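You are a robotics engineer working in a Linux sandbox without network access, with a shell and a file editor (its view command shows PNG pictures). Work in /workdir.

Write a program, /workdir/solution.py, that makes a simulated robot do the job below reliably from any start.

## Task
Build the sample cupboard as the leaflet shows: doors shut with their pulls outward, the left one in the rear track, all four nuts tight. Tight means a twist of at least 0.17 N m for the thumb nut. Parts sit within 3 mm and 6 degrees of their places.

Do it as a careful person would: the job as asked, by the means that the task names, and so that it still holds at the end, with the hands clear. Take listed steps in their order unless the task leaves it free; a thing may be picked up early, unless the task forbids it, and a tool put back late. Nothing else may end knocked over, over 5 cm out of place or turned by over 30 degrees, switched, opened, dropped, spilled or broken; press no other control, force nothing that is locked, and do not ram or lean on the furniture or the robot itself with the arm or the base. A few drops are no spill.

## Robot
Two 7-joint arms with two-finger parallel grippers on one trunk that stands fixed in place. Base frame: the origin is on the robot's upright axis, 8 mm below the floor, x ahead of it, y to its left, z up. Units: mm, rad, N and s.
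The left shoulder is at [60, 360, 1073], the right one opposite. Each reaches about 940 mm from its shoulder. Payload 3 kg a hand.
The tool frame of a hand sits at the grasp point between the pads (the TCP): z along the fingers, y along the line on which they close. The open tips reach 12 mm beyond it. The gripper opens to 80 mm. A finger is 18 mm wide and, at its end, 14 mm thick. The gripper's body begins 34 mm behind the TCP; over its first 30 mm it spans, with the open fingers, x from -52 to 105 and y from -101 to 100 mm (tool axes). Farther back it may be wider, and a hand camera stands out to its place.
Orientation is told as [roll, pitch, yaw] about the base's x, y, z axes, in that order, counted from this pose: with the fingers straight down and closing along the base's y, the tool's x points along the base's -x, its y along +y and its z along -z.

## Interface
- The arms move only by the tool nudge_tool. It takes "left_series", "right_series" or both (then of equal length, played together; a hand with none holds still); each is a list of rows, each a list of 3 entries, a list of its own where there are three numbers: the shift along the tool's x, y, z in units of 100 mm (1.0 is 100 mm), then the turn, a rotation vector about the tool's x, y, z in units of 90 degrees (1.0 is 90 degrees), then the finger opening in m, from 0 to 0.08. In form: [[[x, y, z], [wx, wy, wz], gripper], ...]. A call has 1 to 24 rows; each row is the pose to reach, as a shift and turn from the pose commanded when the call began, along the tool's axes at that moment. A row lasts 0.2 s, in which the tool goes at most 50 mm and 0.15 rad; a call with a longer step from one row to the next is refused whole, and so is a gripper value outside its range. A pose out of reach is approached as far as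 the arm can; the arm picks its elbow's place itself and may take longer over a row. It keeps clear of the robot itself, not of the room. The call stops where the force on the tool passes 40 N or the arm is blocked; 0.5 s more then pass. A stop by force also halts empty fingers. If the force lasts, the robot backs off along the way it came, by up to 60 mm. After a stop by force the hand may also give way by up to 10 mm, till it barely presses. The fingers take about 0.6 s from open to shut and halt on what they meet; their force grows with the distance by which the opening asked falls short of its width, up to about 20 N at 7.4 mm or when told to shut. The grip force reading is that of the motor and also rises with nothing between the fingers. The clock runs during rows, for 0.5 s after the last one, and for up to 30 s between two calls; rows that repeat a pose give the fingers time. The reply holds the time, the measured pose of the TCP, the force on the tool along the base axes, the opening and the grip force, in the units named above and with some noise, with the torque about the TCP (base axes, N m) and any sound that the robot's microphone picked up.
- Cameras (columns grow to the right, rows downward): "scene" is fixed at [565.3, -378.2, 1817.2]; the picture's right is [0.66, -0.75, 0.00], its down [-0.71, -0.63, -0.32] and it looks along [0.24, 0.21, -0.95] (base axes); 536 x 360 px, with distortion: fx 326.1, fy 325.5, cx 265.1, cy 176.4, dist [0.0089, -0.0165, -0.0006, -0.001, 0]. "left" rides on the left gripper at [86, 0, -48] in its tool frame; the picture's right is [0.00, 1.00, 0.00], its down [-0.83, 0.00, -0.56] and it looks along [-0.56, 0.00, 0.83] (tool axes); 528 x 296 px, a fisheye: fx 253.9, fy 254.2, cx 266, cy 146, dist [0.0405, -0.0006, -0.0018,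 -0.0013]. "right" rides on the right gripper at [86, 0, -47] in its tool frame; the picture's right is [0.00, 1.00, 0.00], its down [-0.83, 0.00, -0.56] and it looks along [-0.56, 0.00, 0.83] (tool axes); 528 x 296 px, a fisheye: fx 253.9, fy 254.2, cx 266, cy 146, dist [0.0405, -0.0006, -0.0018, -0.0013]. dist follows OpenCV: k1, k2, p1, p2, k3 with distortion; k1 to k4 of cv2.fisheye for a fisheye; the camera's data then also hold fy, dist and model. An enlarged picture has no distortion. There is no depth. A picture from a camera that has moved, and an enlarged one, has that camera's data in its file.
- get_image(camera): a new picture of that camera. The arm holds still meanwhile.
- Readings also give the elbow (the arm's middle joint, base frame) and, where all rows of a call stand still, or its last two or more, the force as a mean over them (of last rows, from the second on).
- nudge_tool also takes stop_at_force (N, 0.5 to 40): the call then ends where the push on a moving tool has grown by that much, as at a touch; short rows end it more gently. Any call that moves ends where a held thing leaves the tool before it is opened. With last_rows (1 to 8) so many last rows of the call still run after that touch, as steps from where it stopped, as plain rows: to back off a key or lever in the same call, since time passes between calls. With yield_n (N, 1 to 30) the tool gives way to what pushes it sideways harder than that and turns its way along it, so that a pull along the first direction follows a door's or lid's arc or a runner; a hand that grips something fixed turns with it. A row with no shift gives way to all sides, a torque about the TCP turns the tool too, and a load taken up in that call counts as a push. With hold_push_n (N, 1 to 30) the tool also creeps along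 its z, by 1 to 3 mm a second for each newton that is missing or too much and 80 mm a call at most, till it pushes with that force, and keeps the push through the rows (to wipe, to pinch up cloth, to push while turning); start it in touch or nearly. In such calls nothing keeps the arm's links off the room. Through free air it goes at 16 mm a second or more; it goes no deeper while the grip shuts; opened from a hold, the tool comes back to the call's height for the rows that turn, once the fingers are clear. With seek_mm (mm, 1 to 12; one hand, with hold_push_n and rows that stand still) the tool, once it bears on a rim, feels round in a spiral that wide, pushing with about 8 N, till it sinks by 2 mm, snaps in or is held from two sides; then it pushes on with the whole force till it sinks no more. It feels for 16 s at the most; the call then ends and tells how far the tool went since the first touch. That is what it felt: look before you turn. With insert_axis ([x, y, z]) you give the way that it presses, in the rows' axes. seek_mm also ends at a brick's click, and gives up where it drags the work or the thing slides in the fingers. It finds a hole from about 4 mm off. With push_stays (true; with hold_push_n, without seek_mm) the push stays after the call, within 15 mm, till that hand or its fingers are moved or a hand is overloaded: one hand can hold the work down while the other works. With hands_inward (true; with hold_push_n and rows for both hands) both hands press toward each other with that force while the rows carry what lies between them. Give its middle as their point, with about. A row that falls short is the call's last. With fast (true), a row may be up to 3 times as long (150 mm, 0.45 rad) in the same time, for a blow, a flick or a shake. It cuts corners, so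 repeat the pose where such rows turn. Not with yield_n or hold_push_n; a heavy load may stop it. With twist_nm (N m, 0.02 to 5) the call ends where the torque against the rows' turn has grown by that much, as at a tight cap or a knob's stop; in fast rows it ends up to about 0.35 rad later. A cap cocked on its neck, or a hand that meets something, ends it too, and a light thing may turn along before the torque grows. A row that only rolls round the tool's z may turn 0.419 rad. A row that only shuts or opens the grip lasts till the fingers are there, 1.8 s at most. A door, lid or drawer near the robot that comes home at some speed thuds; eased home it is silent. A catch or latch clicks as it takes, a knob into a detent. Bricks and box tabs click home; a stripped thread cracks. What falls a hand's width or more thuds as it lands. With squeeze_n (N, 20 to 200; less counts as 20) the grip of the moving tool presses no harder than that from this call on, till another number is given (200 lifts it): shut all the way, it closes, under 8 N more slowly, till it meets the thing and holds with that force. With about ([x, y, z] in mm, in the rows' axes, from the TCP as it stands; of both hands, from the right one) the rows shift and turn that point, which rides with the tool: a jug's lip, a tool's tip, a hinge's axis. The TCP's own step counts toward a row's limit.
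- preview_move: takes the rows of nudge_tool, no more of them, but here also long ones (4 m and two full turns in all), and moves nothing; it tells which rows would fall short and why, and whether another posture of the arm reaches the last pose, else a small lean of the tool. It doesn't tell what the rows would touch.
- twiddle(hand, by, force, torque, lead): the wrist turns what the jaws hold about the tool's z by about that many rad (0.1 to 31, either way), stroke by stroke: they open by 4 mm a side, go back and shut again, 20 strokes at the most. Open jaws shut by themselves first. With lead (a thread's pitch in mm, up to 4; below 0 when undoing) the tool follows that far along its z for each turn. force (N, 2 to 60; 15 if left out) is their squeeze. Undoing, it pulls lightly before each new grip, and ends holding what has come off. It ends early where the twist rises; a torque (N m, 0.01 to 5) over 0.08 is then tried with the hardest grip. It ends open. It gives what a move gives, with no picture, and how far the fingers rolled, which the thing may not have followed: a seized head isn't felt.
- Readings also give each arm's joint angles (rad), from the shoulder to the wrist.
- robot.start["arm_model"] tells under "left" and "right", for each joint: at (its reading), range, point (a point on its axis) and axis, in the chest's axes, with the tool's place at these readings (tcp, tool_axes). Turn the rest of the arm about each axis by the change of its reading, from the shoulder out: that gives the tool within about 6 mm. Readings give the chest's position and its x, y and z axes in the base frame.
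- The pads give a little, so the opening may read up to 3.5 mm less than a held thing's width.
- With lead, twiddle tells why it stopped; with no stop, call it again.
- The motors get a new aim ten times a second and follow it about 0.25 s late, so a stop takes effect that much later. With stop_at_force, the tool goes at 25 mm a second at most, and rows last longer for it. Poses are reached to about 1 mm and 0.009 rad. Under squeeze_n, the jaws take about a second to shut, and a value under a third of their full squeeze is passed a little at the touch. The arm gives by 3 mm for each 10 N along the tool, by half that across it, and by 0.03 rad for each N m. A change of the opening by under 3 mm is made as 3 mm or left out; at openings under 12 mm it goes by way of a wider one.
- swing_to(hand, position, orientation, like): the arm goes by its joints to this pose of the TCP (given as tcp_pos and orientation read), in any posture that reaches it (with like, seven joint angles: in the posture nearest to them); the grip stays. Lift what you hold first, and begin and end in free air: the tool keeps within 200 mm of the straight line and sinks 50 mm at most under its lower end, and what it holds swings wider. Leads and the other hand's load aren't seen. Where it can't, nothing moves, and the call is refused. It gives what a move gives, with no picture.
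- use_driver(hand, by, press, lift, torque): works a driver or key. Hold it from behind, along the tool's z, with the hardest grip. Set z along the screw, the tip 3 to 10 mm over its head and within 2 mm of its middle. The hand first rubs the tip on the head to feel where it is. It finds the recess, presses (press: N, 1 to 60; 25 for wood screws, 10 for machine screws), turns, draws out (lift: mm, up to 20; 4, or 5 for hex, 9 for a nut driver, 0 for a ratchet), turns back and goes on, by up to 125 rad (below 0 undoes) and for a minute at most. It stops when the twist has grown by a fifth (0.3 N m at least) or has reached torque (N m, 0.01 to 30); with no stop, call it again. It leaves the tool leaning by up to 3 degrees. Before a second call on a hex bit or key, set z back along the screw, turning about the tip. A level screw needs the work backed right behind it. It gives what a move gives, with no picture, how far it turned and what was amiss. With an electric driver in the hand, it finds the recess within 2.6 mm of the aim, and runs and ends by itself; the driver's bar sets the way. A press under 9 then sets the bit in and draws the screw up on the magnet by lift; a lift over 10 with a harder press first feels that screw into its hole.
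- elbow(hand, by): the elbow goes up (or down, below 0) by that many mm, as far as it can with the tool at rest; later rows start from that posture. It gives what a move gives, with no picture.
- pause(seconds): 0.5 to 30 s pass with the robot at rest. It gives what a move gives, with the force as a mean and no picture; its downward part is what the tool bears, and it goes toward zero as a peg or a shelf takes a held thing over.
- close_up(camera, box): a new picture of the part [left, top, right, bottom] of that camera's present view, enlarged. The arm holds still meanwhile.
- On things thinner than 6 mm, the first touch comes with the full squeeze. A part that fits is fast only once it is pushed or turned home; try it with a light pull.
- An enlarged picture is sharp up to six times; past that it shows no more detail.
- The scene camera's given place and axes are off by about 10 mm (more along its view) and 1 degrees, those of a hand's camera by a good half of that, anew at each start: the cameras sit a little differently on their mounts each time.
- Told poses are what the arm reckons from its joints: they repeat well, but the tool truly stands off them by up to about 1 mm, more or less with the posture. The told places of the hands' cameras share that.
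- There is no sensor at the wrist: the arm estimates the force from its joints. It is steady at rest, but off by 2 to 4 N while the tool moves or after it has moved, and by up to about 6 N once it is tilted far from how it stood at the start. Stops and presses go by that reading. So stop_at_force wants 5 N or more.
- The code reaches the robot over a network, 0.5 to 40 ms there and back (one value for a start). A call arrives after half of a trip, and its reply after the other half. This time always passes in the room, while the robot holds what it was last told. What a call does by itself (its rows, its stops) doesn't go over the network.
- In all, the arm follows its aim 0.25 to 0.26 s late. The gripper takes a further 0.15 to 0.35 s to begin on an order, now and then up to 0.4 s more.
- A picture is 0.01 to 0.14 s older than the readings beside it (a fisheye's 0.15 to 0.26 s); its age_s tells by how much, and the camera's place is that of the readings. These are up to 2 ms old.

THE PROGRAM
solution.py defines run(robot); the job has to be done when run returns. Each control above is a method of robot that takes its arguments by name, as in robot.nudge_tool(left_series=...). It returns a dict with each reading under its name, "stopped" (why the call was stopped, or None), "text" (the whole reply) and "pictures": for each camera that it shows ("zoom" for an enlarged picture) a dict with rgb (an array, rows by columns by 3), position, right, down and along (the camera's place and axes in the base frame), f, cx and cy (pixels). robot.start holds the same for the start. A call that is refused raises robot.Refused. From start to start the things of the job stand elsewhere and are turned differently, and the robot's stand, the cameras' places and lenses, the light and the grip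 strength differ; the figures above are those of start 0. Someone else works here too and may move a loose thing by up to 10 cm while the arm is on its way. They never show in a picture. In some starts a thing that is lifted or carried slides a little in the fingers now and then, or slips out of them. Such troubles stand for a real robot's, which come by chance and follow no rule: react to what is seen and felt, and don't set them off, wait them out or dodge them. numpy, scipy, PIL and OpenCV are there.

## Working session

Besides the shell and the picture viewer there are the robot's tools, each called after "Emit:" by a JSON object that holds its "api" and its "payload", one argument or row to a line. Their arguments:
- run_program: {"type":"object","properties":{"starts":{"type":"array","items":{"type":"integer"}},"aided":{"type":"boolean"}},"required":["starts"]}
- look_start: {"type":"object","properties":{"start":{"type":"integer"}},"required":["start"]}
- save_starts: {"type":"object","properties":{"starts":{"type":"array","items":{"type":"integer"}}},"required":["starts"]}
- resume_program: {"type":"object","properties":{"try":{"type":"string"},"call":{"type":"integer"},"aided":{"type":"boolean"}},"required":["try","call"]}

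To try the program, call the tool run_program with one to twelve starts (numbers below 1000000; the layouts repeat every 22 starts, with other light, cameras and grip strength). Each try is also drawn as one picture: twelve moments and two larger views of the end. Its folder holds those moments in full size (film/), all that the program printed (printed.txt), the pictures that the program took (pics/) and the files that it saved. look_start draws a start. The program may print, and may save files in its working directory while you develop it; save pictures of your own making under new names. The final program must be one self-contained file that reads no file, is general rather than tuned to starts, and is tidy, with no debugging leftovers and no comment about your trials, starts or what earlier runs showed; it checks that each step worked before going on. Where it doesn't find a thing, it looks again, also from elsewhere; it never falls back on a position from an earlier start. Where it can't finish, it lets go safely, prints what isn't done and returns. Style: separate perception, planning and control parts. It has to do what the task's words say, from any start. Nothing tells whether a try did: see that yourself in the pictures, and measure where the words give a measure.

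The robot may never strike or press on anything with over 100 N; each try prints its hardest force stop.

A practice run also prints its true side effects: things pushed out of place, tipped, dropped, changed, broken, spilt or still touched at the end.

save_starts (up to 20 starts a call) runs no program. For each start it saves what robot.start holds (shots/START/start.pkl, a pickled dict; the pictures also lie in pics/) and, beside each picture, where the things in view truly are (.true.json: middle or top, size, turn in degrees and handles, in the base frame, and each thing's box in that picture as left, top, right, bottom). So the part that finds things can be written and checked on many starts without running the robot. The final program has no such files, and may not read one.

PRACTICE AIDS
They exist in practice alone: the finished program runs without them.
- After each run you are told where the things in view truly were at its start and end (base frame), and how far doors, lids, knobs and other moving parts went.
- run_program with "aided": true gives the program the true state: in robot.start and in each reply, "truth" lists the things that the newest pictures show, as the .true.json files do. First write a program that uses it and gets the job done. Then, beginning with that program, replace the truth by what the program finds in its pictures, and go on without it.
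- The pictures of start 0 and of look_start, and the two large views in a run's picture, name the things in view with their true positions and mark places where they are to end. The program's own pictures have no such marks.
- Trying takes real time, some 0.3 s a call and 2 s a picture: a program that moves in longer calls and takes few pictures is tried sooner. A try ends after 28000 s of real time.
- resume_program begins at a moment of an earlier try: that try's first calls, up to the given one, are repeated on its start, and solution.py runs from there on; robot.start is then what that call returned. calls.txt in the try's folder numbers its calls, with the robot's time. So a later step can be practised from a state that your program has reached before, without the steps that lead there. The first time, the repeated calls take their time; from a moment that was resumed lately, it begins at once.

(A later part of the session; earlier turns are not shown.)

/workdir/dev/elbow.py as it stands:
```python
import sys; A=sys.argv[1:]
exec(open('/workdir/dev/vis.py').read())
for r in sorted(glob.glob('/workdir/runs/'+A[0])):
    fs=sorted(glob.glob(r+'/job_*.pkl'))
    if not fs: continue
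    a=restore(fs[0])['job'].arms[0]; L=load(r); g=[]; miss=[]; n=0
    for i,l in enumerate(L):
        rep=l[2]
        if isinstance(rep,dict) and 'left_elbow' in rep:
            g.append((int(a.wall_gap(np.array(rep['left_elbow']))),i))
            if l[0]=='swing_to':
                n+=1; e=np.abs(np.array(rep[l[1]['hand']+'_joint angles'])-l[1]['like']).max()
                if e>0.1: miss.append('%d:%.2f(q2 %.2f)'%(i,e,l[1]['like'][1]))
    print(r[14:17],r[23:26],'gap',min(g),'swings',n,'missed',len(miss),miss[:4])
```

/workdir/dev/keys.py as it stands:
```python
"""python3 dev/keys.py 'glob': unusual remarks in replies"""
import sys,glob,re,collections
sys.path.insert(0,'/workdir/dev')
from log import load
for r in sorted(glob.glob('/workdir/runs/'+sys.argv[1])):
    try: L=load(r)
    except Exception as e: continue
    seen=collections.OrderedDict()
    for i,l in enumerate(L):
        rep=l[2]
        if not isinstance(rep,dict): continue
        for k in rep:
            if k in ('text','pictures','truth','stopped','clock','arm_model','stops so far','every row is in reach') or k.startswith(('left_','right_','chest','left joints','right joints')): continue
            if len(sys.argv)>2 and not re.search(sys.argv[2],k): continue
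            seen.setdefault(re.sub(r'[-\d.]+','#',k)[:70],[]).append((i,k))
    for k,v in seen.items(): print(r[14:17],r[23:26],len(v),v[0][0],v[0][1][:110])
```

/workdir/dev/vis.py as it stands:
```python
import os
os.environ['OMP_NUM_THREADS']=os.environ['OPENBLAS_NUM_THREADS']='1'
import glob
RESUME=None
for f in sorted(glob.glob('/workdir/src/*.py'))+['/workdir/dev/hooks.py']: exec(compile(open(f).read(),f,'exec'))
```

Emit:
{"api": "run_program", "payload": {
  "starts": [210,211,212,213,214,215,216,217,218,219,220,221],
  "aided": true
}}

```text
start 210: the program ran to its end; ended at 1896 s after 1260 calls; force stops 0; side effects: none; picture: runs/039_start210/film.png
truly, at the start (base frame, mm): cupboard base middle [721.0, -90.0, 815.0], turned -100.0 degrees; corner post middle [598.0, -340.0, 807.0], turned -88.0 degrees; corner post middle [658.0, -337.0, 807.0], turned -88.0 degrees; corner post middle [718.0, -335.0, 807.0], turned -88.0 degrees; corner post middle [778.0, -332.0, 807.0], turned -88.0 degrees; back panel middle [848.0, 212.0, 804.0], turned -106.0 degrees; side panel middle [701.0, 172.0, 804.0], turned -106.0 degrees; sliding door middle [747.0, 306.0, 802.0], turned -106.0 degrees; side panel middle [761.0, 154.0, 804.0], turned -106.0 degrees; sliding door middle [806.0, 289.0, 802.0], turned -106.0 degrees; divider panel middle [661.0, 236.0, 773.0], turned -106.0 degrees; lipped shelf middle [864.0, -71.0, 742.0], turned -102.0 degrees; cupboard top middle [663.0, -515.0, 763.0], turned 162.0 degrees; thumb nut middle [625.0, 34.0, 738.0], turned -117.0 degrees; thumb nut middle [591.0, -27.0, 738.0], turned 56.0 degrees; thumb nut middle [606.0, -84.0, 738.0], turned 177.0 degrees
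truly, at the end (base frame, mm): cupboard base middle [612.0, -64.0, 815.0], turned -105.0 degrees; corner post middle [632.0, -209.0, 811.0], turned -105.0 degrees; corner post middle [525.0, -181.0, 811.0], turned -15.0 degrees; corner post middle [593.0, 81.0, 811.0], turned -14.0 degrees; corner post middle [700.0, 53.0, 811.0], turned 75.0 degrees; back panel middle [665.0, -78.0, 811.0], turned -104.0 degrees; side panel middle [579.0, -189.0, 811.0], turned 165.0 degrees; sliding door middle [579.0, 4.0, 811.0], turned -105.0 degrees; side panel middle [644.0, 61.0, 811.0], turned -15.0 degrees; sliding door middle [539.0, -104.0, 811.0], turned 75.0 degrees; divider panel middle [611.0, -64.0, 780.0], turned 165.0 degrees; lipped shelf middle [614.0, -64.0, 827.0], turned -105.0 degrees; cupboard top middle [613.0, -64.0, 895.0], turned -105.0 degrees; thumb nut middle [525.0, -181.0, 894.0], turned 74.0 degrees; thumb nut middle [631.0, -209.0, 894.0], turned 67.0 degrees; thumb nut middle [699.0, 52.0, 894.0], turned -78.0 degrees
The cupboard is built.

start 211: the program ran to its end; ended at 2023 s after 1387 calls; force stops 0; side effects: none; picture: runs/039_start211/film.png
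truly, at the start (base frame, mm): cupboard base middle [620.0, -87.0, 820.0], turned -88.0 degrees; corner post middle [534.0, -288.0, 812.0], turned -86.0 degrees; corner post middle [594.0, -284.0, 812.0], turned -86.0 degrees; corner post middle [654.0, -279.0, 812.0], turned -86.0 degrees; corner post middle [714.0, -275.0, 812.0], turned -86.0 degrees; back panel middle [706.0, 223.0, 809.0], turned -95.0 degrees; side panel middle [570.0, 155.0, 809.0], turned -95.0 degrees; sliding door middle [588.0, 296.0, 807.0], turned -95.0 degrees; side panel middle [632.0, 149.0, 809.0], turned -95.0 degrees; sliding door middle [649.0, 290.0, 807.0], turned -95.0 degrees; divider panel middle [518.0, 209.0, 778.0], turned -95.0 degrees; lipped shelf middle [747.0, -70.0, 747.0], turned -88.0 degrees; cupboard top middle [646.0, -480.0, 768.0], turned 165.0 degrees; thumb nut middle [464.0, -8.0, 743.0], turned 180.0 degrees; thumb nut middle [472.0, -56.0, 743.0], turned -6.0 degrees; thumb nut middle [462.0, -109.0, 743.0], turned 26.0 degrees
truly, at the end (base frame, mm): cupboard base middle [503.0, -93.0, 820.0], turned -86.0 degrees; corner post middle [568.0, -223.0, 816.0], turned 3.0 degrees; corner post middle [438.0, 38.0, 816.0], turned -86.0 degrees; corner post middle [458.0, -232.0, 816.0], turned 5.0 degrees; corner post middle [548.0, 46.0, 816.0], turned -86.0 degrees; back panel middle [558.0, -89.0, 816.0], turned -86.0 degrees; side panel middle [493.0, 36.0, 816.0], turned 4.0 degrees; sliding door middle [446.0, -153.0, 816.0], turned 94.0 degrees; side panel middle [512.0, -222.0, 816.0], turned -176.0 degrees; sliding door middle [450.0, -39.0, 816.0], turned -86.0 degrees; divider panel middle [501.0, -93.0, 785.0], turned -176.0 degrees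; lipped shelf middle [503.0, -94.0, 832.0], turned -86.0 degrees; cupboard top middle [503.0, -92.0, 900.0], turned -86.0 degrees; thumb nut middle [548.0, 46.0, 899.0], turned 32.0 degrees; thumb nut middle [567.0, -224.0, 899.0], turned 3.0 degrees; thumb nut middle [458.0, -231.0, 899.0], turned -124.0 degrees
The cupboard is built.

start 212: the program ran to its end; ended at 2034 s after 1330 calls; force stops 0; side effects: none; picture: runs/039_start212/film.png
truly, at the start (base frame, mm): cupboard base middle [525.0, 20.0, 817.0], turned -82.0 degrees; corner post middle [464.0, -191.0, 809.0], turned -89.0 degrees; corner post middle [524.0, -189.0, 809.0], turned -89.0 degrees; corner post middle [584.0, -188.0, 809.0], turned -89.0 degrees; corner post middle [644.0, -186.0, 809.0], turned -89.0 degrees; back panel middle [577.0, 361.0, 806.0], turned -89.0 degrees; side panel middle [448.0, 279.0, 806.0], turned -89.0 degrees; sliding door middle [452.0, 421.0, 804.0], turned -89.0 degrees; side panel middle [510.0, 280.0, 806.0], turned -89.0 degrees; sliding door middle [514.0, 422.0, 804.0], turned -89.0 degrees; divider panel middle [392.0, 329.0, 775.0], turned -89.0 degrees; lipped shelf middle [669.0, 22.0, 744.0], turned -79.0 degrees; cupboard top middle [716.0, -347.0, 765.0], turned -151.0 degrees; thumb nut middle [372.0, 53.0, 740.0], turned 132.0 degrees; thumb nut middle [386.0, -23.0, 740.0], turned 88.0 degrees; thumb nut middle [386.0, -77.0, 740.0], turned -102.0 degrees
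truly, at the end (base frame, mm): cupboard base middle [431.0, 28.0, 817.0], turned -82.0 degrees; corner post middle [396.0, -113.0, 813.0], turned -82.0 degrees; corner post middle [505.0, -98.0, 813.0], turned -82.0 degrees; corner post middle [358.0, 154.0, 813.0], turned 7.0 degrees; corner post middle [467.0, 170.0, 813.0], turned 9.0 degrees; back panel middle [486.0, 36.0, 813.0], turned -82.0 degrees; side panel middle [412.0, 156.0, 813.0], turned 8.0 degrees; sliding door middle [379.0, -36.0, 813.0], turned 98.0 degrees; side panel middle [449.0, -100.0, 813.0], turned -172.0 degrees; sliding door middle [375.0, 78.0, 813.0], turned -82.0 degrees; divider panel middle [431.0, 28.0, 782.0], turned -172.0 degrees; lipped shelf middle [431.0, 28.0, 829.0], turned -82.0 degrees; cupboard top middle [432.0, 29.0, 897.0], turned -82.0 degrees; thumb nut middle [358.0, 154.0, 896.0], turned 29.0 degrees; thumb nut middle [396.0, -113.0, 896.0], turned 128.0 degrees; thumb nut middle [505.0, -97.0, 896.0], turned -62.0 degrees
The cupboard is built.

start 213: the program ran to its end; ended at 2085 s after 1338 calls; force stops 0; side effects: none; picture: runs/039_start213/film.png
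truly, at the start (base frame, mm): cupboard base middle [635.0, -122.0, 819.0], turned -96.0 degrees; corner post middle [468.0, -351.0, 811.0], turned -102.0 degrees; corner post middle [527.0, -364.0, 811.0], turned -102.0 degrees; corner post middle [586.0, -376.0, 811.0], turned -102.0 degrees; corner post middle [645.0, -388.0, 811.0], turned -102.0 degrees; back panel middle [747.0, 180.0, 808.0], turned -118.0 degrees; side panel middle [595.0, 171.0, 808.0], turned -118.0 degrees; sliding door middle [667.0, 293.0, 806.0], turned -118.0 degrees; side panel middle [650.0, 142.0, 808.0], turned -118.0 degrees; sliding door middle [722.0, 264.0, 806.0], turned -118.0 degrees; divider panel middle [569.0, 241.0, 777.0], turned -118.0 degrees; lipped shelf middle [762.0, -146.0, 746.0], turned -96.0 degrees; cupboard top middle [596.0, -509.0, 767.0], turned 174.0 degrees; thumb nut middle [531.0, -13.0, 742.0], turned -62.0 degrees; thumb nut middle [470.0, -117.0, 742.0], turned 158.0 degrees; thumb nut middle [441.0, -184.0, 742.0], turned -65.0 degrees
truly, at the end (base frame, mm): cupboard base middle [516.0, -67.0, 819.0], turned -97.0 degrees; corner post middle [555.0, -207.0, 815.0], turned -7.0 degrees; corner post middle [587.0, 61.0, 815.0], turned -6.0 degrees; corner post middle [477.0, 74.0, 815.0], turned -7.0 degrees; corner post middle [446.0, -194.0, 815.0], turned -4.0 degrees; back panel middle [571.0, -73.0, 815.0], turned -97.0 degrees; side panel middle [501.0, -194.0, 815.0], turned 173.0 degrees; sliding door middle [450.0, -113.0, 815.0], turned 83.0 degrees; side panel middle [531.0, 61.0, 815.0], turned -7.0 degrees; sliding door middle [474.0, -4.0, 815.0], turned -97.0 degrees; divider panel middle [516.0, -67.0, 784.0], turned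 173.0 degrees; lipped shelf middle [516.0, -67.0, 831.0], turned -97.0 degrees; cupboard top middle [516.0, -66.0, 899.0], turned -97.0 degrees; thumb nut middle [555.0, -207.0, 898.0], turned -6.0 degrees; thumb nut middle [478.0, 74.0, 898.0], turned 141.0 degrees; thumb nut middle [587.0, 61.0, 898.0], turned -46.0 degrees
The cupboard is built.

start 214: the program ran to its end; ended at 2052 s after 1386 calls; force stops 0; side effects: none; picture: runs/039_start214/film.png
truly, at the start (base frame, mm): cupboard base middle [665.0, -191.0, 818.0], turned -100.0 degrees; corner post middle [560.0, -439.0, 810.0], turned -95.0 degrees; corner post middle [619.0, -445.0, 810.0], turned -95.0 degrees; corner post middle [679.0, -450.0, 810.0], turned -95.0 degrees; corner post middle [739.0, -455.0, 810.0], turned -95.0 degrees; back panel middle [873.0, 81.0, 807.0], turned -112.0 degrees; side panel middle [723.0, 55.0, 807.0], turned -112.0 degrees; sliding door middle [781.0, 185.0, 805.0], turned -112.0 degrees; side panel middle [781.0, 32.0, 807.0], turned -112.0 degrees; sliding door middle [839.0, 162.0, 805.0], turned -112.0 degrees; divider panel middle [689.0, 122.0, 776.0], turned -112.0 degrees; lipped shelf middle [798.0, -277.0, 745.0], turned 81.0 degrees; cupboard top middle [594.0, -617.0, 766.0], turned -175.0 degrees; thumb nut middle [580.0, 0.0, 741.0], turned -65.0 degrees; thumb nut middle [552.0, -132.0, 741.0], turned -149.0 degrees; thumb nut middle [527.0, -206.0, 741.0], turned -115.0 degrees
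truly, at the end (base frame, mm): cupboard base middle [572.0, -150.0, 818.0], turned -104.0 degrees; corner post middle [657.0, -32.0, 814.0], turned -14.0 degrees; corner post middle [487.0, -269.0, 814.0], turned -13.0 degrees; corner post middle [593.0, -294.0, 814.0], turned -14.0 degrees; corner post middle [550.0, -6.0, 814.0], turned -13.0 degrees; back panel middle [625.0, -163.0, 814.0], turned -104.0 degrees; side panel middle [541.0, -276.0, 814.0], turned 167.0 degrees; sliding door middle [537.0, -83.0, 814.0], turned -103.0 degrees; side panel middle [603.0, -25.0, 814.0], turned -14.0 degrees; sliding door middle [499.0, -191.0, 814.0], turned 76.0 degrees; divider panel middle [571.0, -150.0, 783.0], turned 167.0 degrees; lipped shelf middle [572.0, -151.0, 830.0], turned 76.0 degrees; cupboard top middle [572.0, -151.0, 898.0], turned -103.0 degrees; thumb nut middle [550.0, -6.0, 897.0], turned -101.0 degrees; thumb nut middle [487.0, -269.0, 897.0], turned 89.0 degrees; thumb nut middle [657.0, -32.0, 897.0], turned 107.0 degrees
The cupboard is built.

start 215: the program ran to its end; ended at 1911 s after 1301 calls; force stops 0; side effects: none; picture: runs/039_start215/film.png
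truly, at the start (base frame, mm): cupboard base middle [552.0, 71.0, 821.0], turned -76.0 degrees; corner post middle [462.0, -159.0, 813.0], turned -75.0 degrees; corner post middle [520.0, -143.0, 813.0], turned -75.0 degrees; corner post middle [578.0, -127.0, 813.0], turned -75.0 degrees; corner post middle [636.0, -111.0, 813.0], turned -75.0 degrees; back panel middle [567.0, 432.0, 810.0], turned -86.0 degrees; side panel middle [443.0, 344.0, 810.0], turned -86.0 degrees; sliding door middle [440.0, 486.0, 808.0], turned -86.0 degrees; side panel middle [504.0, 348.0, 810.0], turned -86.0 degrees; sliding door middle [502.0, 490.0, 808.0], turned -86.0 degrees; divider panel middle [384.0, 391.0, 779.0], turned -86.0 degrees; lipped shelf middle [726.0, 96.0, 748.0], turned -73.0 degrees; cupboard top middle [654.0, -243.0, 769.0], turned -159.0 degrees; thumb nut middle [426.0, 60.0, 744.0], turned -142.0 degrees; thumb nut middle [387.0, 128.0, 744.0], turned 11.0 degrees; thumb nut middle [430.0, 0.0, 744.0], turned 95.0 degrees
truly, at the end (base frame, mm): cupboard base middle [483.0, 53.0, 821.0], turned -76.0 degrees; corner post middle [570.0, -64.0, 817.0], turned -75.0 degrees; corner post middle [504.0, 198.0, 817.0], turned 14.0 degrees; corner post middle [463.0, -91.0, 817.0], turned -77.0 degrees; corner post middle [397.0, 171.0, 817.0], turned 13.0 degrees; back panel middle [536.0, 67.0, 817.0], turned -76.0 degrees; side panel middle [452.0, 178.0, 817.0], turned 14.0 degrees; sliding door middle [438.0, -17.0, 817.0], turned 104.0 degrees; side panel middle [515.0, -72.0, 817.0], turned -166.0 degrees; sliding door middle [422.0, 97.0, 817.0], turned -76.0 degrees; divider panel middle [482.0, 53.0, 786.0], turned -166.0 degrees; lipped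 shelf middle [484.0, 53.0, 833.0], turned -76.0 degrees; cupboard top middle [483.0, 54.0, 901.0], turned -76.0 degrees; thumb nut middle [397.0, 171.0, 900.0], turned -144.0 degrees; thumb nut middle [504.0, 198.0, 900.0], turned 100.0 degrees; thumb nut middle [463.0, -91.0, 900.0], turned -41.0 degrees
The cupboard is built.

start 216: the program ran to its end; ended at 2044 s after 1333 calls; force stops 0; side effects: none; picture: runs/039_start216/film.png
truly, at the start (base frame, mm): cupboard base middle [738.0, 64.0, 823.0], turned -86.0 degrees; corner post middle [692.0, -136.0, 816.0], turned -85.0 degrees; corner post middle [751.0, -131.0, 816.0], turned -85.0 degrees; corner post middle [811.0, -126.0, 816.0], turned -85.0 degrees; corner post middle [871.0, -120.0, 816.0], turned -85.0 degrees; back panel middle [831.0, 437.0, 813.0], turned -78.0 degrees; side panel middle [721.0, 332.0, 813.0], turned -78.0 degrees; sliding door middle [697.0, 472.0, 811.0], turned -78.0 degrees; side panel middle [782.0, 345.0, 813.0], turned -78.0 degrees; sliding door middle [758.0, 485.0, 811.0], turned -78.0 degrees; divider panel middle [656.0, 369.0, 782.0], turned -78.0 degrees; lipped shelf middle [877.0, 65.0, 751.0], turned -84.0 degrees; cupboard top middle [738.0, -307.0, 772.0], turned 179.0 degrees; thumb nut middle [594.0, 66.0, 747.0], turned 92.0 degrees; thumb nut middle [576.0, -37.0, 747.0], turned -79.0 degrees; thumb nut middle [631.0, -68.0, 747.0], turned -75.0 degrees
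truly, at the end (base frame, mm): cupboard base middle [614.0, 57.0, 823.0], turned -87.0 degrees; corner post middle [676.0, -75.0, 820.0], turned -87.0 degrees; corner post middle [552.0, 189.0, 820.0], turned 3.0 degrees; corner post middle [662.0, 195.0, 820.0], turned -85.0 degrees; corner post middle [567.0, -80.0, 820.0], turned 2.0 degrees; back panel middle [670.0, 60.0, 820.0], turned -87.0 degrees; side panel middle [621.0, -72.0, 820.0], turned -177.0 degrees; sliding door middle [562.0, 112.0, 820.0], turned -87.0 degrees; side panel middle [608.0, 186.0, 820.0], turned 3.0 degrees; sliding door middle [556.0, -3.0, 820.0], turned 93.0 degrees; divider panel middle [614.0, 57.0, 789.0], turned -177.0 degrees; lipped shelf middle [614.0, 58.0, 836.0], turned -87.0 degrees; cupboard top middle [614.0, 57.0, 904.0], turned -87.0 degrees; thumb nut middle [662.0, 195.0, 903.0], turned 156.0 degrees; thumb nut middle [566.0, -81.0, 903.0], turned 41.0 degrees; thumb nut middle [552.0, 189.0, 903.0], turned 47.0 degrees
The cupboard is built.

start 217: the program ran to its end; ended at 2073 s after 1378 calls; force stops 0; side effects: none; picture: runs/039_start217/film.png
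truly, at the start (base frame, mm): cupboard base middle [622.0, 19.0, 830.0], turned -92.0 degrees; corner post middle [515.0, -237.0, 822.0], turned -89.0 degrees; corner post middle [575.0, -236.0, 822.0], turned -89.0 degrees; corner post middle [635.0, -235.0, 822.0], turned -89.0 degrees; corner post middle [695.0, -233.0, 822.0], turned -89.0 degrees; back panel middle [667.0, 332.0, 819.0], turned -98.0 degrees; side panel middle [527.0, 270.0, 819.0], turned -98.0 degrees; sliding door middle [553.0, 410.0, 817.0], turned -98.0 degrees; side panel middle [588.0, 262.0, 819.0], turned -98.0 degrees; sliding door middle [614.0, 402.0, 817.0], turned -98.0 degrees; divider panel middle [478.0, 328.0, 788.0], turned -98.0 degrees; lipped shelf middle [768.0, 25.0, 757.0], turned -87.0 degrees; cupboard top middle [726.0, -401.0, 778.0], turned 179.0 degrees; thumb nut middle [475.0, 127.0, 753.0], turned 38.0 degrees; thumb nut middle [478.0, 16.0, 753.0], turned -128.0 degrees; thumb nut middle [475.0, -56.0, 753.0], turned 145.0 degrees
truly, at the end (base frame, mm): cupboard base middle [524.0, 17.0, 830.0], turned -93.0 degrees; corner post middle [571.0, -121.0, 826.0], turned -95.0 degrees; corner post middle [461.0, -114.0, 826.0], turned -3.0 degrees; corner post middle [587.0, 149.0, 826.0], turned -5.0 degrees; corner post middle [477.0, 156.0, 826.0], turned -3.0 degrees; back panel middle [580.0, 15.0, 826.0], turned -93.0 degrees; side panel middle [531.0, 147.0, 826.0], turned -3.0 degrees; sliding door middle [460.0, -35.0, 826.0], turned 87.0 degrees; side panel middle [516.0, -111.0, 826.0], turned 177.0 degrees; sliding door middle [479.0, 78.0, 826.0], turned -93.0 degrees; divider panel middle [524.0, 17.0, 795.0], turned 177.0 degrees; lipped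 shelf middle [525.0, 18.0, 842.0], turned -93.0 degrees; cupboard top middle [525.0, 17.0, 910.0], turned -94.0 degrees; thumb nut middle [477.0, 155.0, 909.0], turned 155.0 degrees; thumb nut middle [462.0, -114.0, 909.0], turned -12.0 degrees; thumb nut middle [571.0, -121.0, 909.0], turned 170.0 degrees
The cupboard is built.

start 218: the program ran to its end; ended at 2050 s after 1341 calls; force stops 0; side effects: none; picture: runs/039_start218/film.png
truly, at the start (base frame, mm): cupboard base middle [691.0, 77.0, 822.0], turned -88.0 degrees; corner post middle [632.0, -149.0, 814.0], turned -89.0 degrees; corner post middle [692.0, -149.0, 814.0], turned -89.0 degrees; corner post middle [752.0, -148.0, 814.0], turned -89.0 degrees; corner post middle [812.0, -147.0, 814.0], turned -89.0 degrees; back panel middle [789.0, 378.0, 811.0], turned -96.0 degrees; side panel middle [652.0, 312.0, 811.0], turned -96.0 degrees; sliding door middle [673.0, 453.0, 809.0], turned -96.0 degrees; side panel middle [713.0, 306.0, 811.0], turned -96.0 degrees; sliding door middle [734.0, 446.0, 809.0], turned -96.0 degrees; divider panel middle [601.0, 368.0, 780.0], turned -96.0 degrees; lipped shelf middle [827.0, 80.0, 749.0], turned -91.0 degrees; cupboard top middle [716.0, -319.0, 770.0], turned 154.0 degrees; thumb nut middle [572.0, 185.0, 745.0], turned -89.0 degrees; thumb nut middle [579.0, 79.0, 745.0], turned -76.0 degrees; thumb nut middle [571.0, -43.0, 745.0], turned -1.0 degrees
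truly, at the end (base frame, mm): cupboard base middle [577.0, 84.0, 822.0], turned -93.0 degrees; corner post middle [528.0, 222.0, 818.0], turned -93.0 degrees; corner post middle [638.0, 216.0, 818.0], turned -3.0 degrees; corner post middle [625.0, -53.0, 818.0], turned -3.0 degrees; corner post middle [515.0, -48.0, 818.0], turned 178.0 degrees; back panel middle [632.0, 81.0, 818.0], turned -93.0 degrees; side panel middle [571.0, -45.0, 818.0], turned 177.0 degrees; sliding door middle [530.0, 144.0, 818.0], turned -93.0 degrees; side panel middle [583.0, 213.0, 818.0], turned -3.0 degrees; sliding door middle [513.0, 30.0, 818.0], turned 87.0 degrees; divider panel middle [577.0, 84.0, 787.0], turned 177.0 degrees; lipped shelf middle [576.0, 83.0, 834.0], turned -93.0 degrees; cupboard top middle [577.0, 84.0, 902.0], turned -93.0 degrees; thumb nut middle [528.0, 222.0, 901.0], turned -66.0 degrees; thumb nut middle [625.0, -53.0, 901.0], turned 40.0 degrees; thumb nut middle [638.0, 216.0, 901.0], turned -14.0 degrees
The cupboard is built.

start 219: the program ran to its end; ended at 2056 s after 1361 calls; force stops 0; side effects: none; picture: runs/039_start219/film.png
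truly, at the start (base frame, mm): cupboard base middle [637.0, 64.0, 830.0], turned -86.0 degrees; corner post middle [541.0, -141.0, 823.0], turned -94.0 degrees; corner post middle [601.0, -146.0, 823.0], turned -94.0 degrees; corner post middle [661.0, -150.0, 823.0], turned -94.0 degrees; corner post middle [721.0, -155.0, 823.0], turned -94.0 degrees; back panel middle [762.0, 442.0, 819.0], turned -85.0 degrees; side panel middle [640.0, 350.0, 819.0], turned -85.0 degrees; sliding door middle [633.0, 492.0, 818.0], turned -85.0 degrees; side panel middle [702.0, 356.0, 819.0], turned -85.0 degrees; sliding door middle [695.0, 498.0, 818.0], turned -85.0 degrees; divider panel middle [580.0, 395.0, 789.0], turned -85.0 degrees; lipped shelf middle [775.0, 167.0, 758.0], turned -88.0 degrees; cupboard top middle [728.0, -321.0, 779.0], turned -169.0 degrees; thumb nut middle [459.0, 218.0, 754.0], turned -168.0 degrees; thumb nut middle [504.0, 159.0, 754.0], turned -43.0 degrees; thumb nut middle [526.0, 4.0, 754.0], turned 24.0 degrees
truly, at the end (base frame, mm): cupboard base middle [521.0, 75.0, 830.0], turned -87.0 degrees; corner post middle [459.0, 206.0, 827.0], turned -178.0 degrees; corner post middle [473.0, -63.0, 827.0], turned -87.0 degrees; corner post middle [569.0, 212.0, 827.0], turned 3.0 degrees; corner post middle [583.0, -58.0, 827.0], turned -87.0 degrees; back panel middle [576.0, 77.0, 826.0], turned -87.0 degrees; side panel middle [528.0, -55.0, 826.0], turned -177.0 degrees; sliding door middle [469.0, 129.0, 827.0], turned -87.0 degrees; side panel middle [514.0, 203.0, 826.0], turned 3.0 degrees; sliding door middle [463.0, 14.0, 827.0], turned 93.0 degrees; divider panel middle [520.0, 75.0, 796.0], turned -177.0 degrees; lipped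 shelf middle [522.0, 74.0, 842.0], turned -87.0 degrees; cupboard top middle [520.0, 75.0, 911.0], turned -87.0 degrees; thumb nut middle [459.0, 207.0, 910.0], turned -129.0 degrees; thumb nut middle [583.0, -57.0, 910.0], turned -64.0 degrees; thumb nut middle [473.0, -63.0, 910.0], turned -84.0 degrees
The cupboard is built.

start 220: the program ran to its end; ended at 2061 s after 1371 calls; force stops 0; side effects: none; picture: runs/039_start220/film.png
truly, at the start (base frame, mm): cupboard base middle [741.0, -80.0, 832.0], turned 90.0 degrees; corner post middle [648.0, -310.0, 825.0], turned -84.0 degrees; corner post middle [708.0, -303.0, 825.0], turned -84.0 degrees; corner post middle [767.0, -297.0, 825.0], turned -84.0 degrees; corner post middle [827.0, -290.0, 825.0], turned -84.0 degrees; back panel middle [886.0, 240.0, 821.0], turned -94.0 degrees; side panel middle [751.0, 169.0, 821.0], turned -94.0 degrees; sliding door middle [766.0, 310.0, 820.0], turned -94.0 degrees; side panel middle [813.0, 165.0, 821.0], turned -94.0 degrees; sliding door middle [828.0, 306.0, 820.0], turned -94.0 degrees; divider panel middle [698.0, 223.0, 791.0], turned -94.0 degrees; lipped shelf middle [905.0, -84.0, 760.0], turned -96.0 degrees; cupboard top middle [792.0, -472.0, 781.0], turned 179.0 degrees; thumb nut middle [612.0, 65.0, 756.0], turned 121.0 degrees; thumb nut middle [632.0, -10.0, 756.0], turned -81.0 degrees; thumb nut middle [606.0, -98.0, 756.0], turned -122.0 degrees
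truly, at the end (base frame, mm): cupboard base middle [633.0, -57.0, 832.0], turned 85.0 degrees; corner post middle [589.0, 83.0, 829.0], turned -5.0 degrees; corner post middle [677.0, -196.0, 829.0], turned -94.0 degrees; corner post middle [699.0, 73.0, 829.0], turned 85.0 degrees; corner post middle [567.0, -187.0, 829.0], turned -5.0 degrees; back panel middle [578.0, -52.0, 828.0], turned -95.0 degrees; side panel middle [622.0, -186.0, 828.0], turned 175.0 degrees; sliding door middle [677.0, -118.0, 829.0], turned 85.0 degrees; side panel middle [644.0, 72.0, 828.0], turned -5.0 degrees; sliding door middle [698.0, -5.0, 829.0], turned -95.0 degrees; divider panel middle [634.0, -57.0, 798.0], turned -4.0 degrees; lipped shelf middle [631.0, -59.0, 844.0], turned -95.0 degrees; cupboard top middle [633.0, -57.0, 913.0], turned 85.0 degrees; thumb nut middle [699.0, 74.0, 912.0], turned 46.0 degrees; thumb nut middle [589.0, 82.0, 912.0], turned 166.0 degrees; thumb nut middle [677.0, -196.0, 912.0], turned -153.0 degrees
The cupboard is built.

start 221: the program ran to its end; ended at 1922 s after 1284 calls; force stops 0; side effects: none; picture: runs/039_start221/film.png
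truly, at the start (base frame, mm): cupboard base middle [700.0, -54.0, 823.0], turned -91.0 degrees; corner post middle [563.0, -280.0, 815.0], turned -98.0 degrees; corner post middle [623.0, -288.0, 815.0], turned -98.0 degrees; corner post middle [682.0, -296.0, 815.0], turned -98.0 degrees; corner post middle [741.0, -305.0, 815.0], turned -98.0 degrees; back panel middle [815.0, 253.0, 812.0], turned -94.0 degrees; side panel middle [679.0, 183.0, 812.0], turned -94.0 degrees; sliding door middle [696.0, 324.0, 810.0], turned -94.0 degrees; side panel middle [741.0, 179.0, 812.0], turned -94.0 degrees; sliding door middle [758.0, 320.0, 810.0], turned -94.0 degrees; divider panel middle [627.0, 238.0, 781.0], turned -94.0 degrees; lipped shelf middle [843.0, -48.0, 750.0], turned -95.0 degrees; cupboard top middle [675.0, -460.0, 771.0], turned 157.0 degrees; thumb nut middle [569.0, 112.0, 746.0], turned 36.0 degrees; thumb nut middle [575.0, -45.0, 746.0], turned -94.0 degrees; thumb nut middle [541.0, -112.0, 746.0], turned 177.0 degrees
truly, at the end (base frame, mm): 
Stopped, as no arm can bring the rear right nut to its place. Not done: rear right nut.
```

```bash
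cd /workdir; cat /tmp/rand2.txt | cut -c1-200 | head -40; for r in runs/039*; do echo == $r; grep -hE "TROUBLE|SLIP|SHORT|found" $r/printed.txt | cut -c1-150 | head -20; done; python3 dev/keys.py '039*' 'lean|ram|touch|struck|heard' | cut -c1-200 | head -30; python3 dev/elbow.py '039*' | head -14
```

```text
110r2 shel:r2 [56s]  | 113 s cpu
111r2 [45s]  | 98 s cpu
112r2 shel:r2 [55s]  | 151 s cpu
113r2 [679s]  TROUBLE no arm can bring the rear right nut to its place TROUBLE no arm can bring the rear right nut to its place TROUBLE no arm can bring the rear right nut to its place TROUBLE no arm 
114r2 [167s]  | 311 s cpu
115r2 [132s]  | 269 s cpu
116r2 [66s]  | 135 s cpu
117r2 [65s] divi:l2  | 159 s cpu
118r2 [88s]  | 147 s cpu
119r2 [62s] shel:r2  | 131 s cpu
120r2 nr5 [81s] TROUBLE the right arm has no free way @put_aside>shift>set_down>go_over>go | 81 s cpu
121r2 [45s]  top:r2 | 100 s cpu
122r2 [60s]  nl3 | 118 s cpu
123r2 [48s]  | 146 s cpu
124r2 [695s] TROUBLE the left arm has no free way @put_aside>shift>take>grasp>go_over>go | 695 s cpu
125r2 nr2 [194s]  | 301 s cpu
126r2 [93s] back:l3  | 233 s cpu
127r2 [208s]  | 463 s cpu
128r2 [164s] shel:l2  | 238 s cpu
129r2 [74s]  | 164 s cpu
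130r2 [74s]  | 143 s cpu
131r2 [78s]  | 154 s cpu
== runs/039_start210
== runs/039_start211
== runs/039_start212
== runs/039_start213
== runs/039_start214
== runs/039_start215
== runs/039_start216
== runs/039_start217
== runs/039_start218
== runs/039_start219
== runs/039_start220
== runs/039_start221
039 216 1 182 heard
039 221 2 916 heard
039 210 gap (231, 275) swings 38 missed 2 ['630:0.21(q2 -0.06)', '631:0.13(q2 -0.05)']
039 211 gap (148, 281) swings 60 missed 3 ['661:0.20(q2 -0.02)', '662:0.40(q2 -0.03)', '663:0.19(q2 -0.03)']
039 212 gap (138, 238) swings 63 missed 3 ['3:0.20(q2 -0.06)', '214:0.20(q2 -0.05)', '589:0.20(q2 0.01)']
039 213 gap (139, 949) swings 58 missed 2 ['1:0.20(q2 0.00)', '2:0.40(q2 0.00)']
039 214 gap (147, 745) swings 57 missed 7 ['54:0.20(q2 0.03)', '55:0.40(q2 0.03)', '56:0.19(q2 0.03)', '629:0.20(q2 -0.02)']
039 215 gap (155, 699) swings 40 missed 6 ['731:0.20(q2 -0.05)', '732:0.10(q2 -0.05)', '733:0.30(q2 -0.05)', '734:0.14(q2 -0.05)']
039 216 gap (150, 1090) swings 53 missed 2 ['3:0.20(q2 -0.04)', '1226:0.20(q2 0.03)']
039 217 gap (137, 214) swings 55 missed 5 ['3:0.20(q2 0.05)', '212:0.20(q2 0.02)', '342:0.20(q2 0.07)', '946:0.20(q2 -0.06)']
039 218 gap (259, 1229) swings 56 missed 3 ['42:0.13(q2 0.12)', '621:0.12(q2 0.13)', '1071:0.10(q2 -0.12)']
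039 219 gap (180, 774) swings 39 missed 0 []
039 220 gap (153, 839) swings 52 missed 3 ['2:0.10(q2 -0.11)', '835:0.20(q2 0.04)', '837:0.21(q2 0.04)']
039 221 gap (167, 274) swings 48 missed 0 []
```

View /workdir/runs/039_start221/film.png

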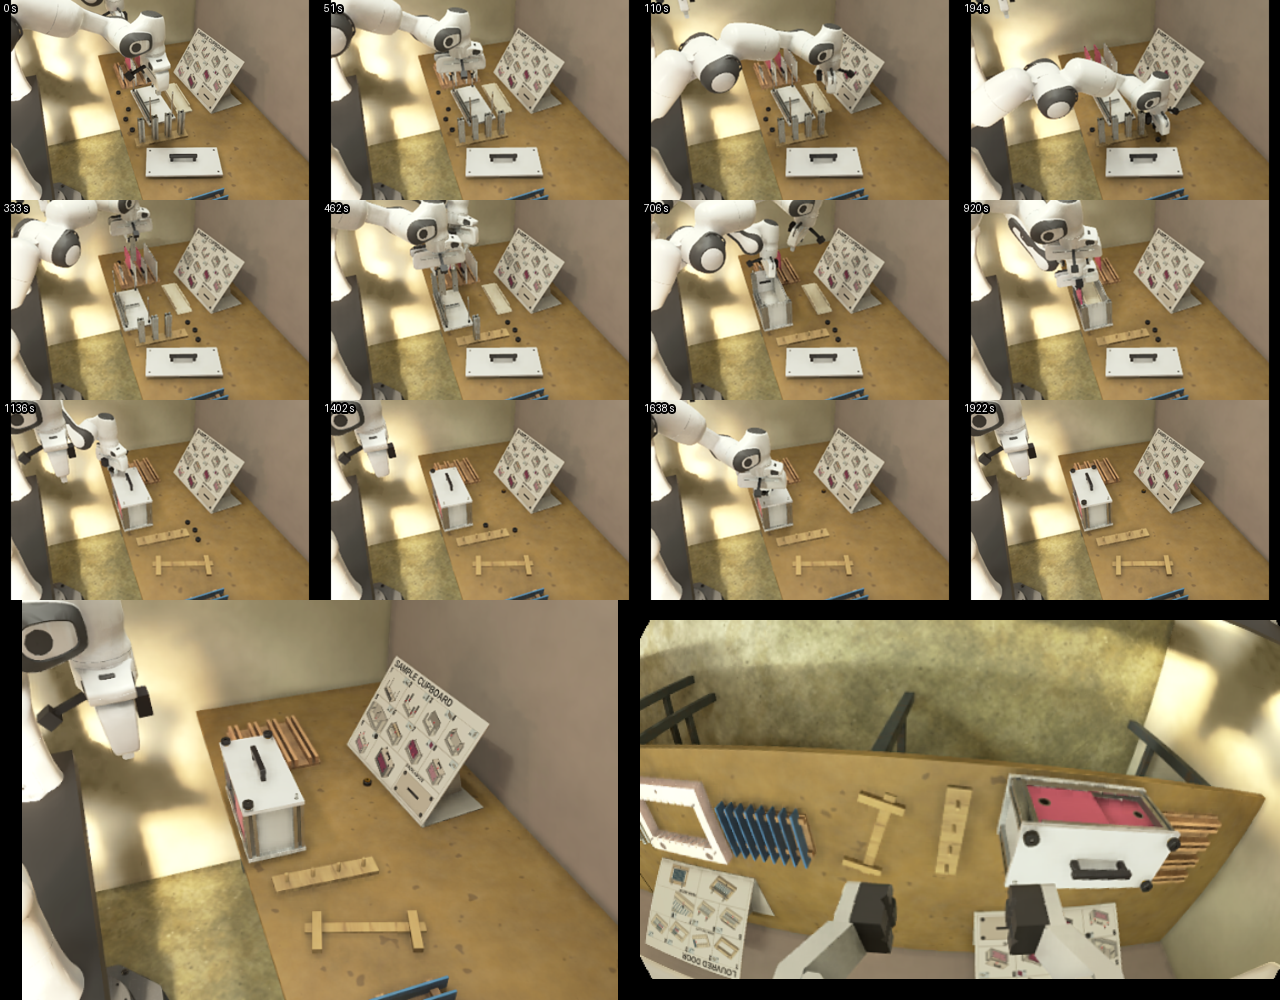

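```bash
cd /workdir; cat dev/d; for r in 210 211 212 213 214 215 216 217 218 219 220 221; do echo == $r; W=170 dev/d 039_start$r "TROUBLE|SLIP|SHORT|found" | head -14; done
```

```text
#!/bin/bash
# dev/d RUN [grep -E pattern]
grep '^\[' /workdir/runs/$1/dbg.txt | grep -E "${2:-.}" | sed -E 's/ +/ /g; s/ [0-9]+s c[0-9]+\]//; s/^\[//; s/\[ /[/g; s/ \]/]/g' | cut -c1-${W:-170}
== 210
== 211
982 TROUBLE lower
== 212
== 213
109 TROUBLE the thumb nut isn't where it was advance>make_room>put_aside>shift>take>grasp>measure
124 found thumb nut (441.5 -185.2 734.1|0.000 -0.000 y-0.00) (477.2 -250.8 734.8|0.000 0.000 y-0.00)
== 214
951 TROUBLE the thumb nut isn't where it was advance>fill>insert>take>grasp>measure
967 found thumb nut (780.7 -599.5 733.9|0.000 0.000 y166.17) (730.8 -682.4 735.2|-0.000 0.000 y0.00)
== 215
== 216
85 TROUBLE the thumb nut isn't between the fingers advance>make_room>put_aside>shift>take>grasp
98 found thumb nut (576.1 -38.6 740.8|-0.000 -0.000 y-0.00) (589.6 -114.8 740.6|0.000 0.000 y-0.00)
182 SLIP (589.8 533.5 910.7|-0.001 0.007 y176.44) (593.1 67.4 740.2|0.000 -0.000 y0.00)
182 TROUBLE the thumb nut slipped out of the fingers advance>make_room>put_aside>shift>set_down>go_over>go><genexpr>>try_to_go>travel>follow><genexpr>>_drive>check_hold
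195 found thumb nut (589.8 533.5 740.2|0.000 -0.000 y0.00) (592.4 499.9 740.5|0.000 -0.000 y0.00)
== 217
260 SLIP (633.0 -233.0 814.5|0.003 0.000 y-179.31) (633.3 -235.0 757.6|0.005 0.001 y-179.25)
260 TROUBLE the corner post slipped out of the fingers advance>fill>insert>take>rise>move>follow><genexpr>>_drive>check_hold
278 found in group corner post (633.3 -235.0 757.6|0.005 0.001 y-179.25) (532.2 -234.3 757.5|-0.005 -0.001 y0.24)
285 TROUBLE the corner post isn't where it was advance>fill>insert>take>grasp>measure
295 found in group corner post (650.8 -233.8 756.4|0.002 -0.000 y0.25) (642.5 -234.6 756.5|0.002 -0.000 y-1.40)
== 218
== 219
== 220
85 TROUBLE the thumb nut isn't where it was advance>make_room>put_aside>shift>take>grasp>measure
98 found thumb nut (586.4 -207.6 748.5|0.000 0.000 y-0.00) (610.4 -147.7 749.2|0.000 0.000 y-0.00)
== 221
540 TROUBLE the shelf isn't where it was advance>fill>insert>take>grasp>measure
552 found shelf (843.2 -48.2 737.8|-0.002 -0.001 y84.84) (782.7 -29.7 737.5|-0.002 -0.001 y84.60)
916 SLIP (722.7 -128.3 943.6|0.003 0.001 y39.72) (796.5 -371.6 739.2|-0.000 -0.000 y39.58)
916 TROUBLE the thumb nut slipped out of the fingers advance>fill>insert>present>go><genexpr>>try_to_go>travel>follow><genexpr>>_drive>check_hold
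932 found thumb nut (722.7 -128.3 739.2|-0.000 -0.000 y39.58) (702.5 -228.5 738.3|-0.000 0.000 y-0.00)
944 SLIP (692.1 9.5 944.6|-0.004 0.001 y129.65) (806.6 -253.3 739.7|-0.000 0.000 y129.58)
944 TROUBLE the thumb nut slipped out of the fingers advance>fill>insert>present>go><genexpr>>try_to_go>travel>follow><genexpr>>_drive>check_hold
982 found thumb nut (692.1 9.5 739.7|-0.000 0.000 y129.58) (905.7 -13.2 755.2|0.000 -0.000 y-180.00)
1250 TROUBLE no arm can bring the rear right nut to its place advance>fill>plan
1254 TROUBLE no arm can bring the rear right nut to its place advance>fill>plan
1258 TROUBLE no arm can bring the rear right nut to its place advance>fill>plan
1262 TROUBLE no arm can bring the rear right nut to its place advance>fill>plan
1266 TROUBLE no arm can bring the rear right nut to its place advance>fill>plan
1270 TROUBLE no arm can bring the rear right nut to its place advance>fill>plan
```

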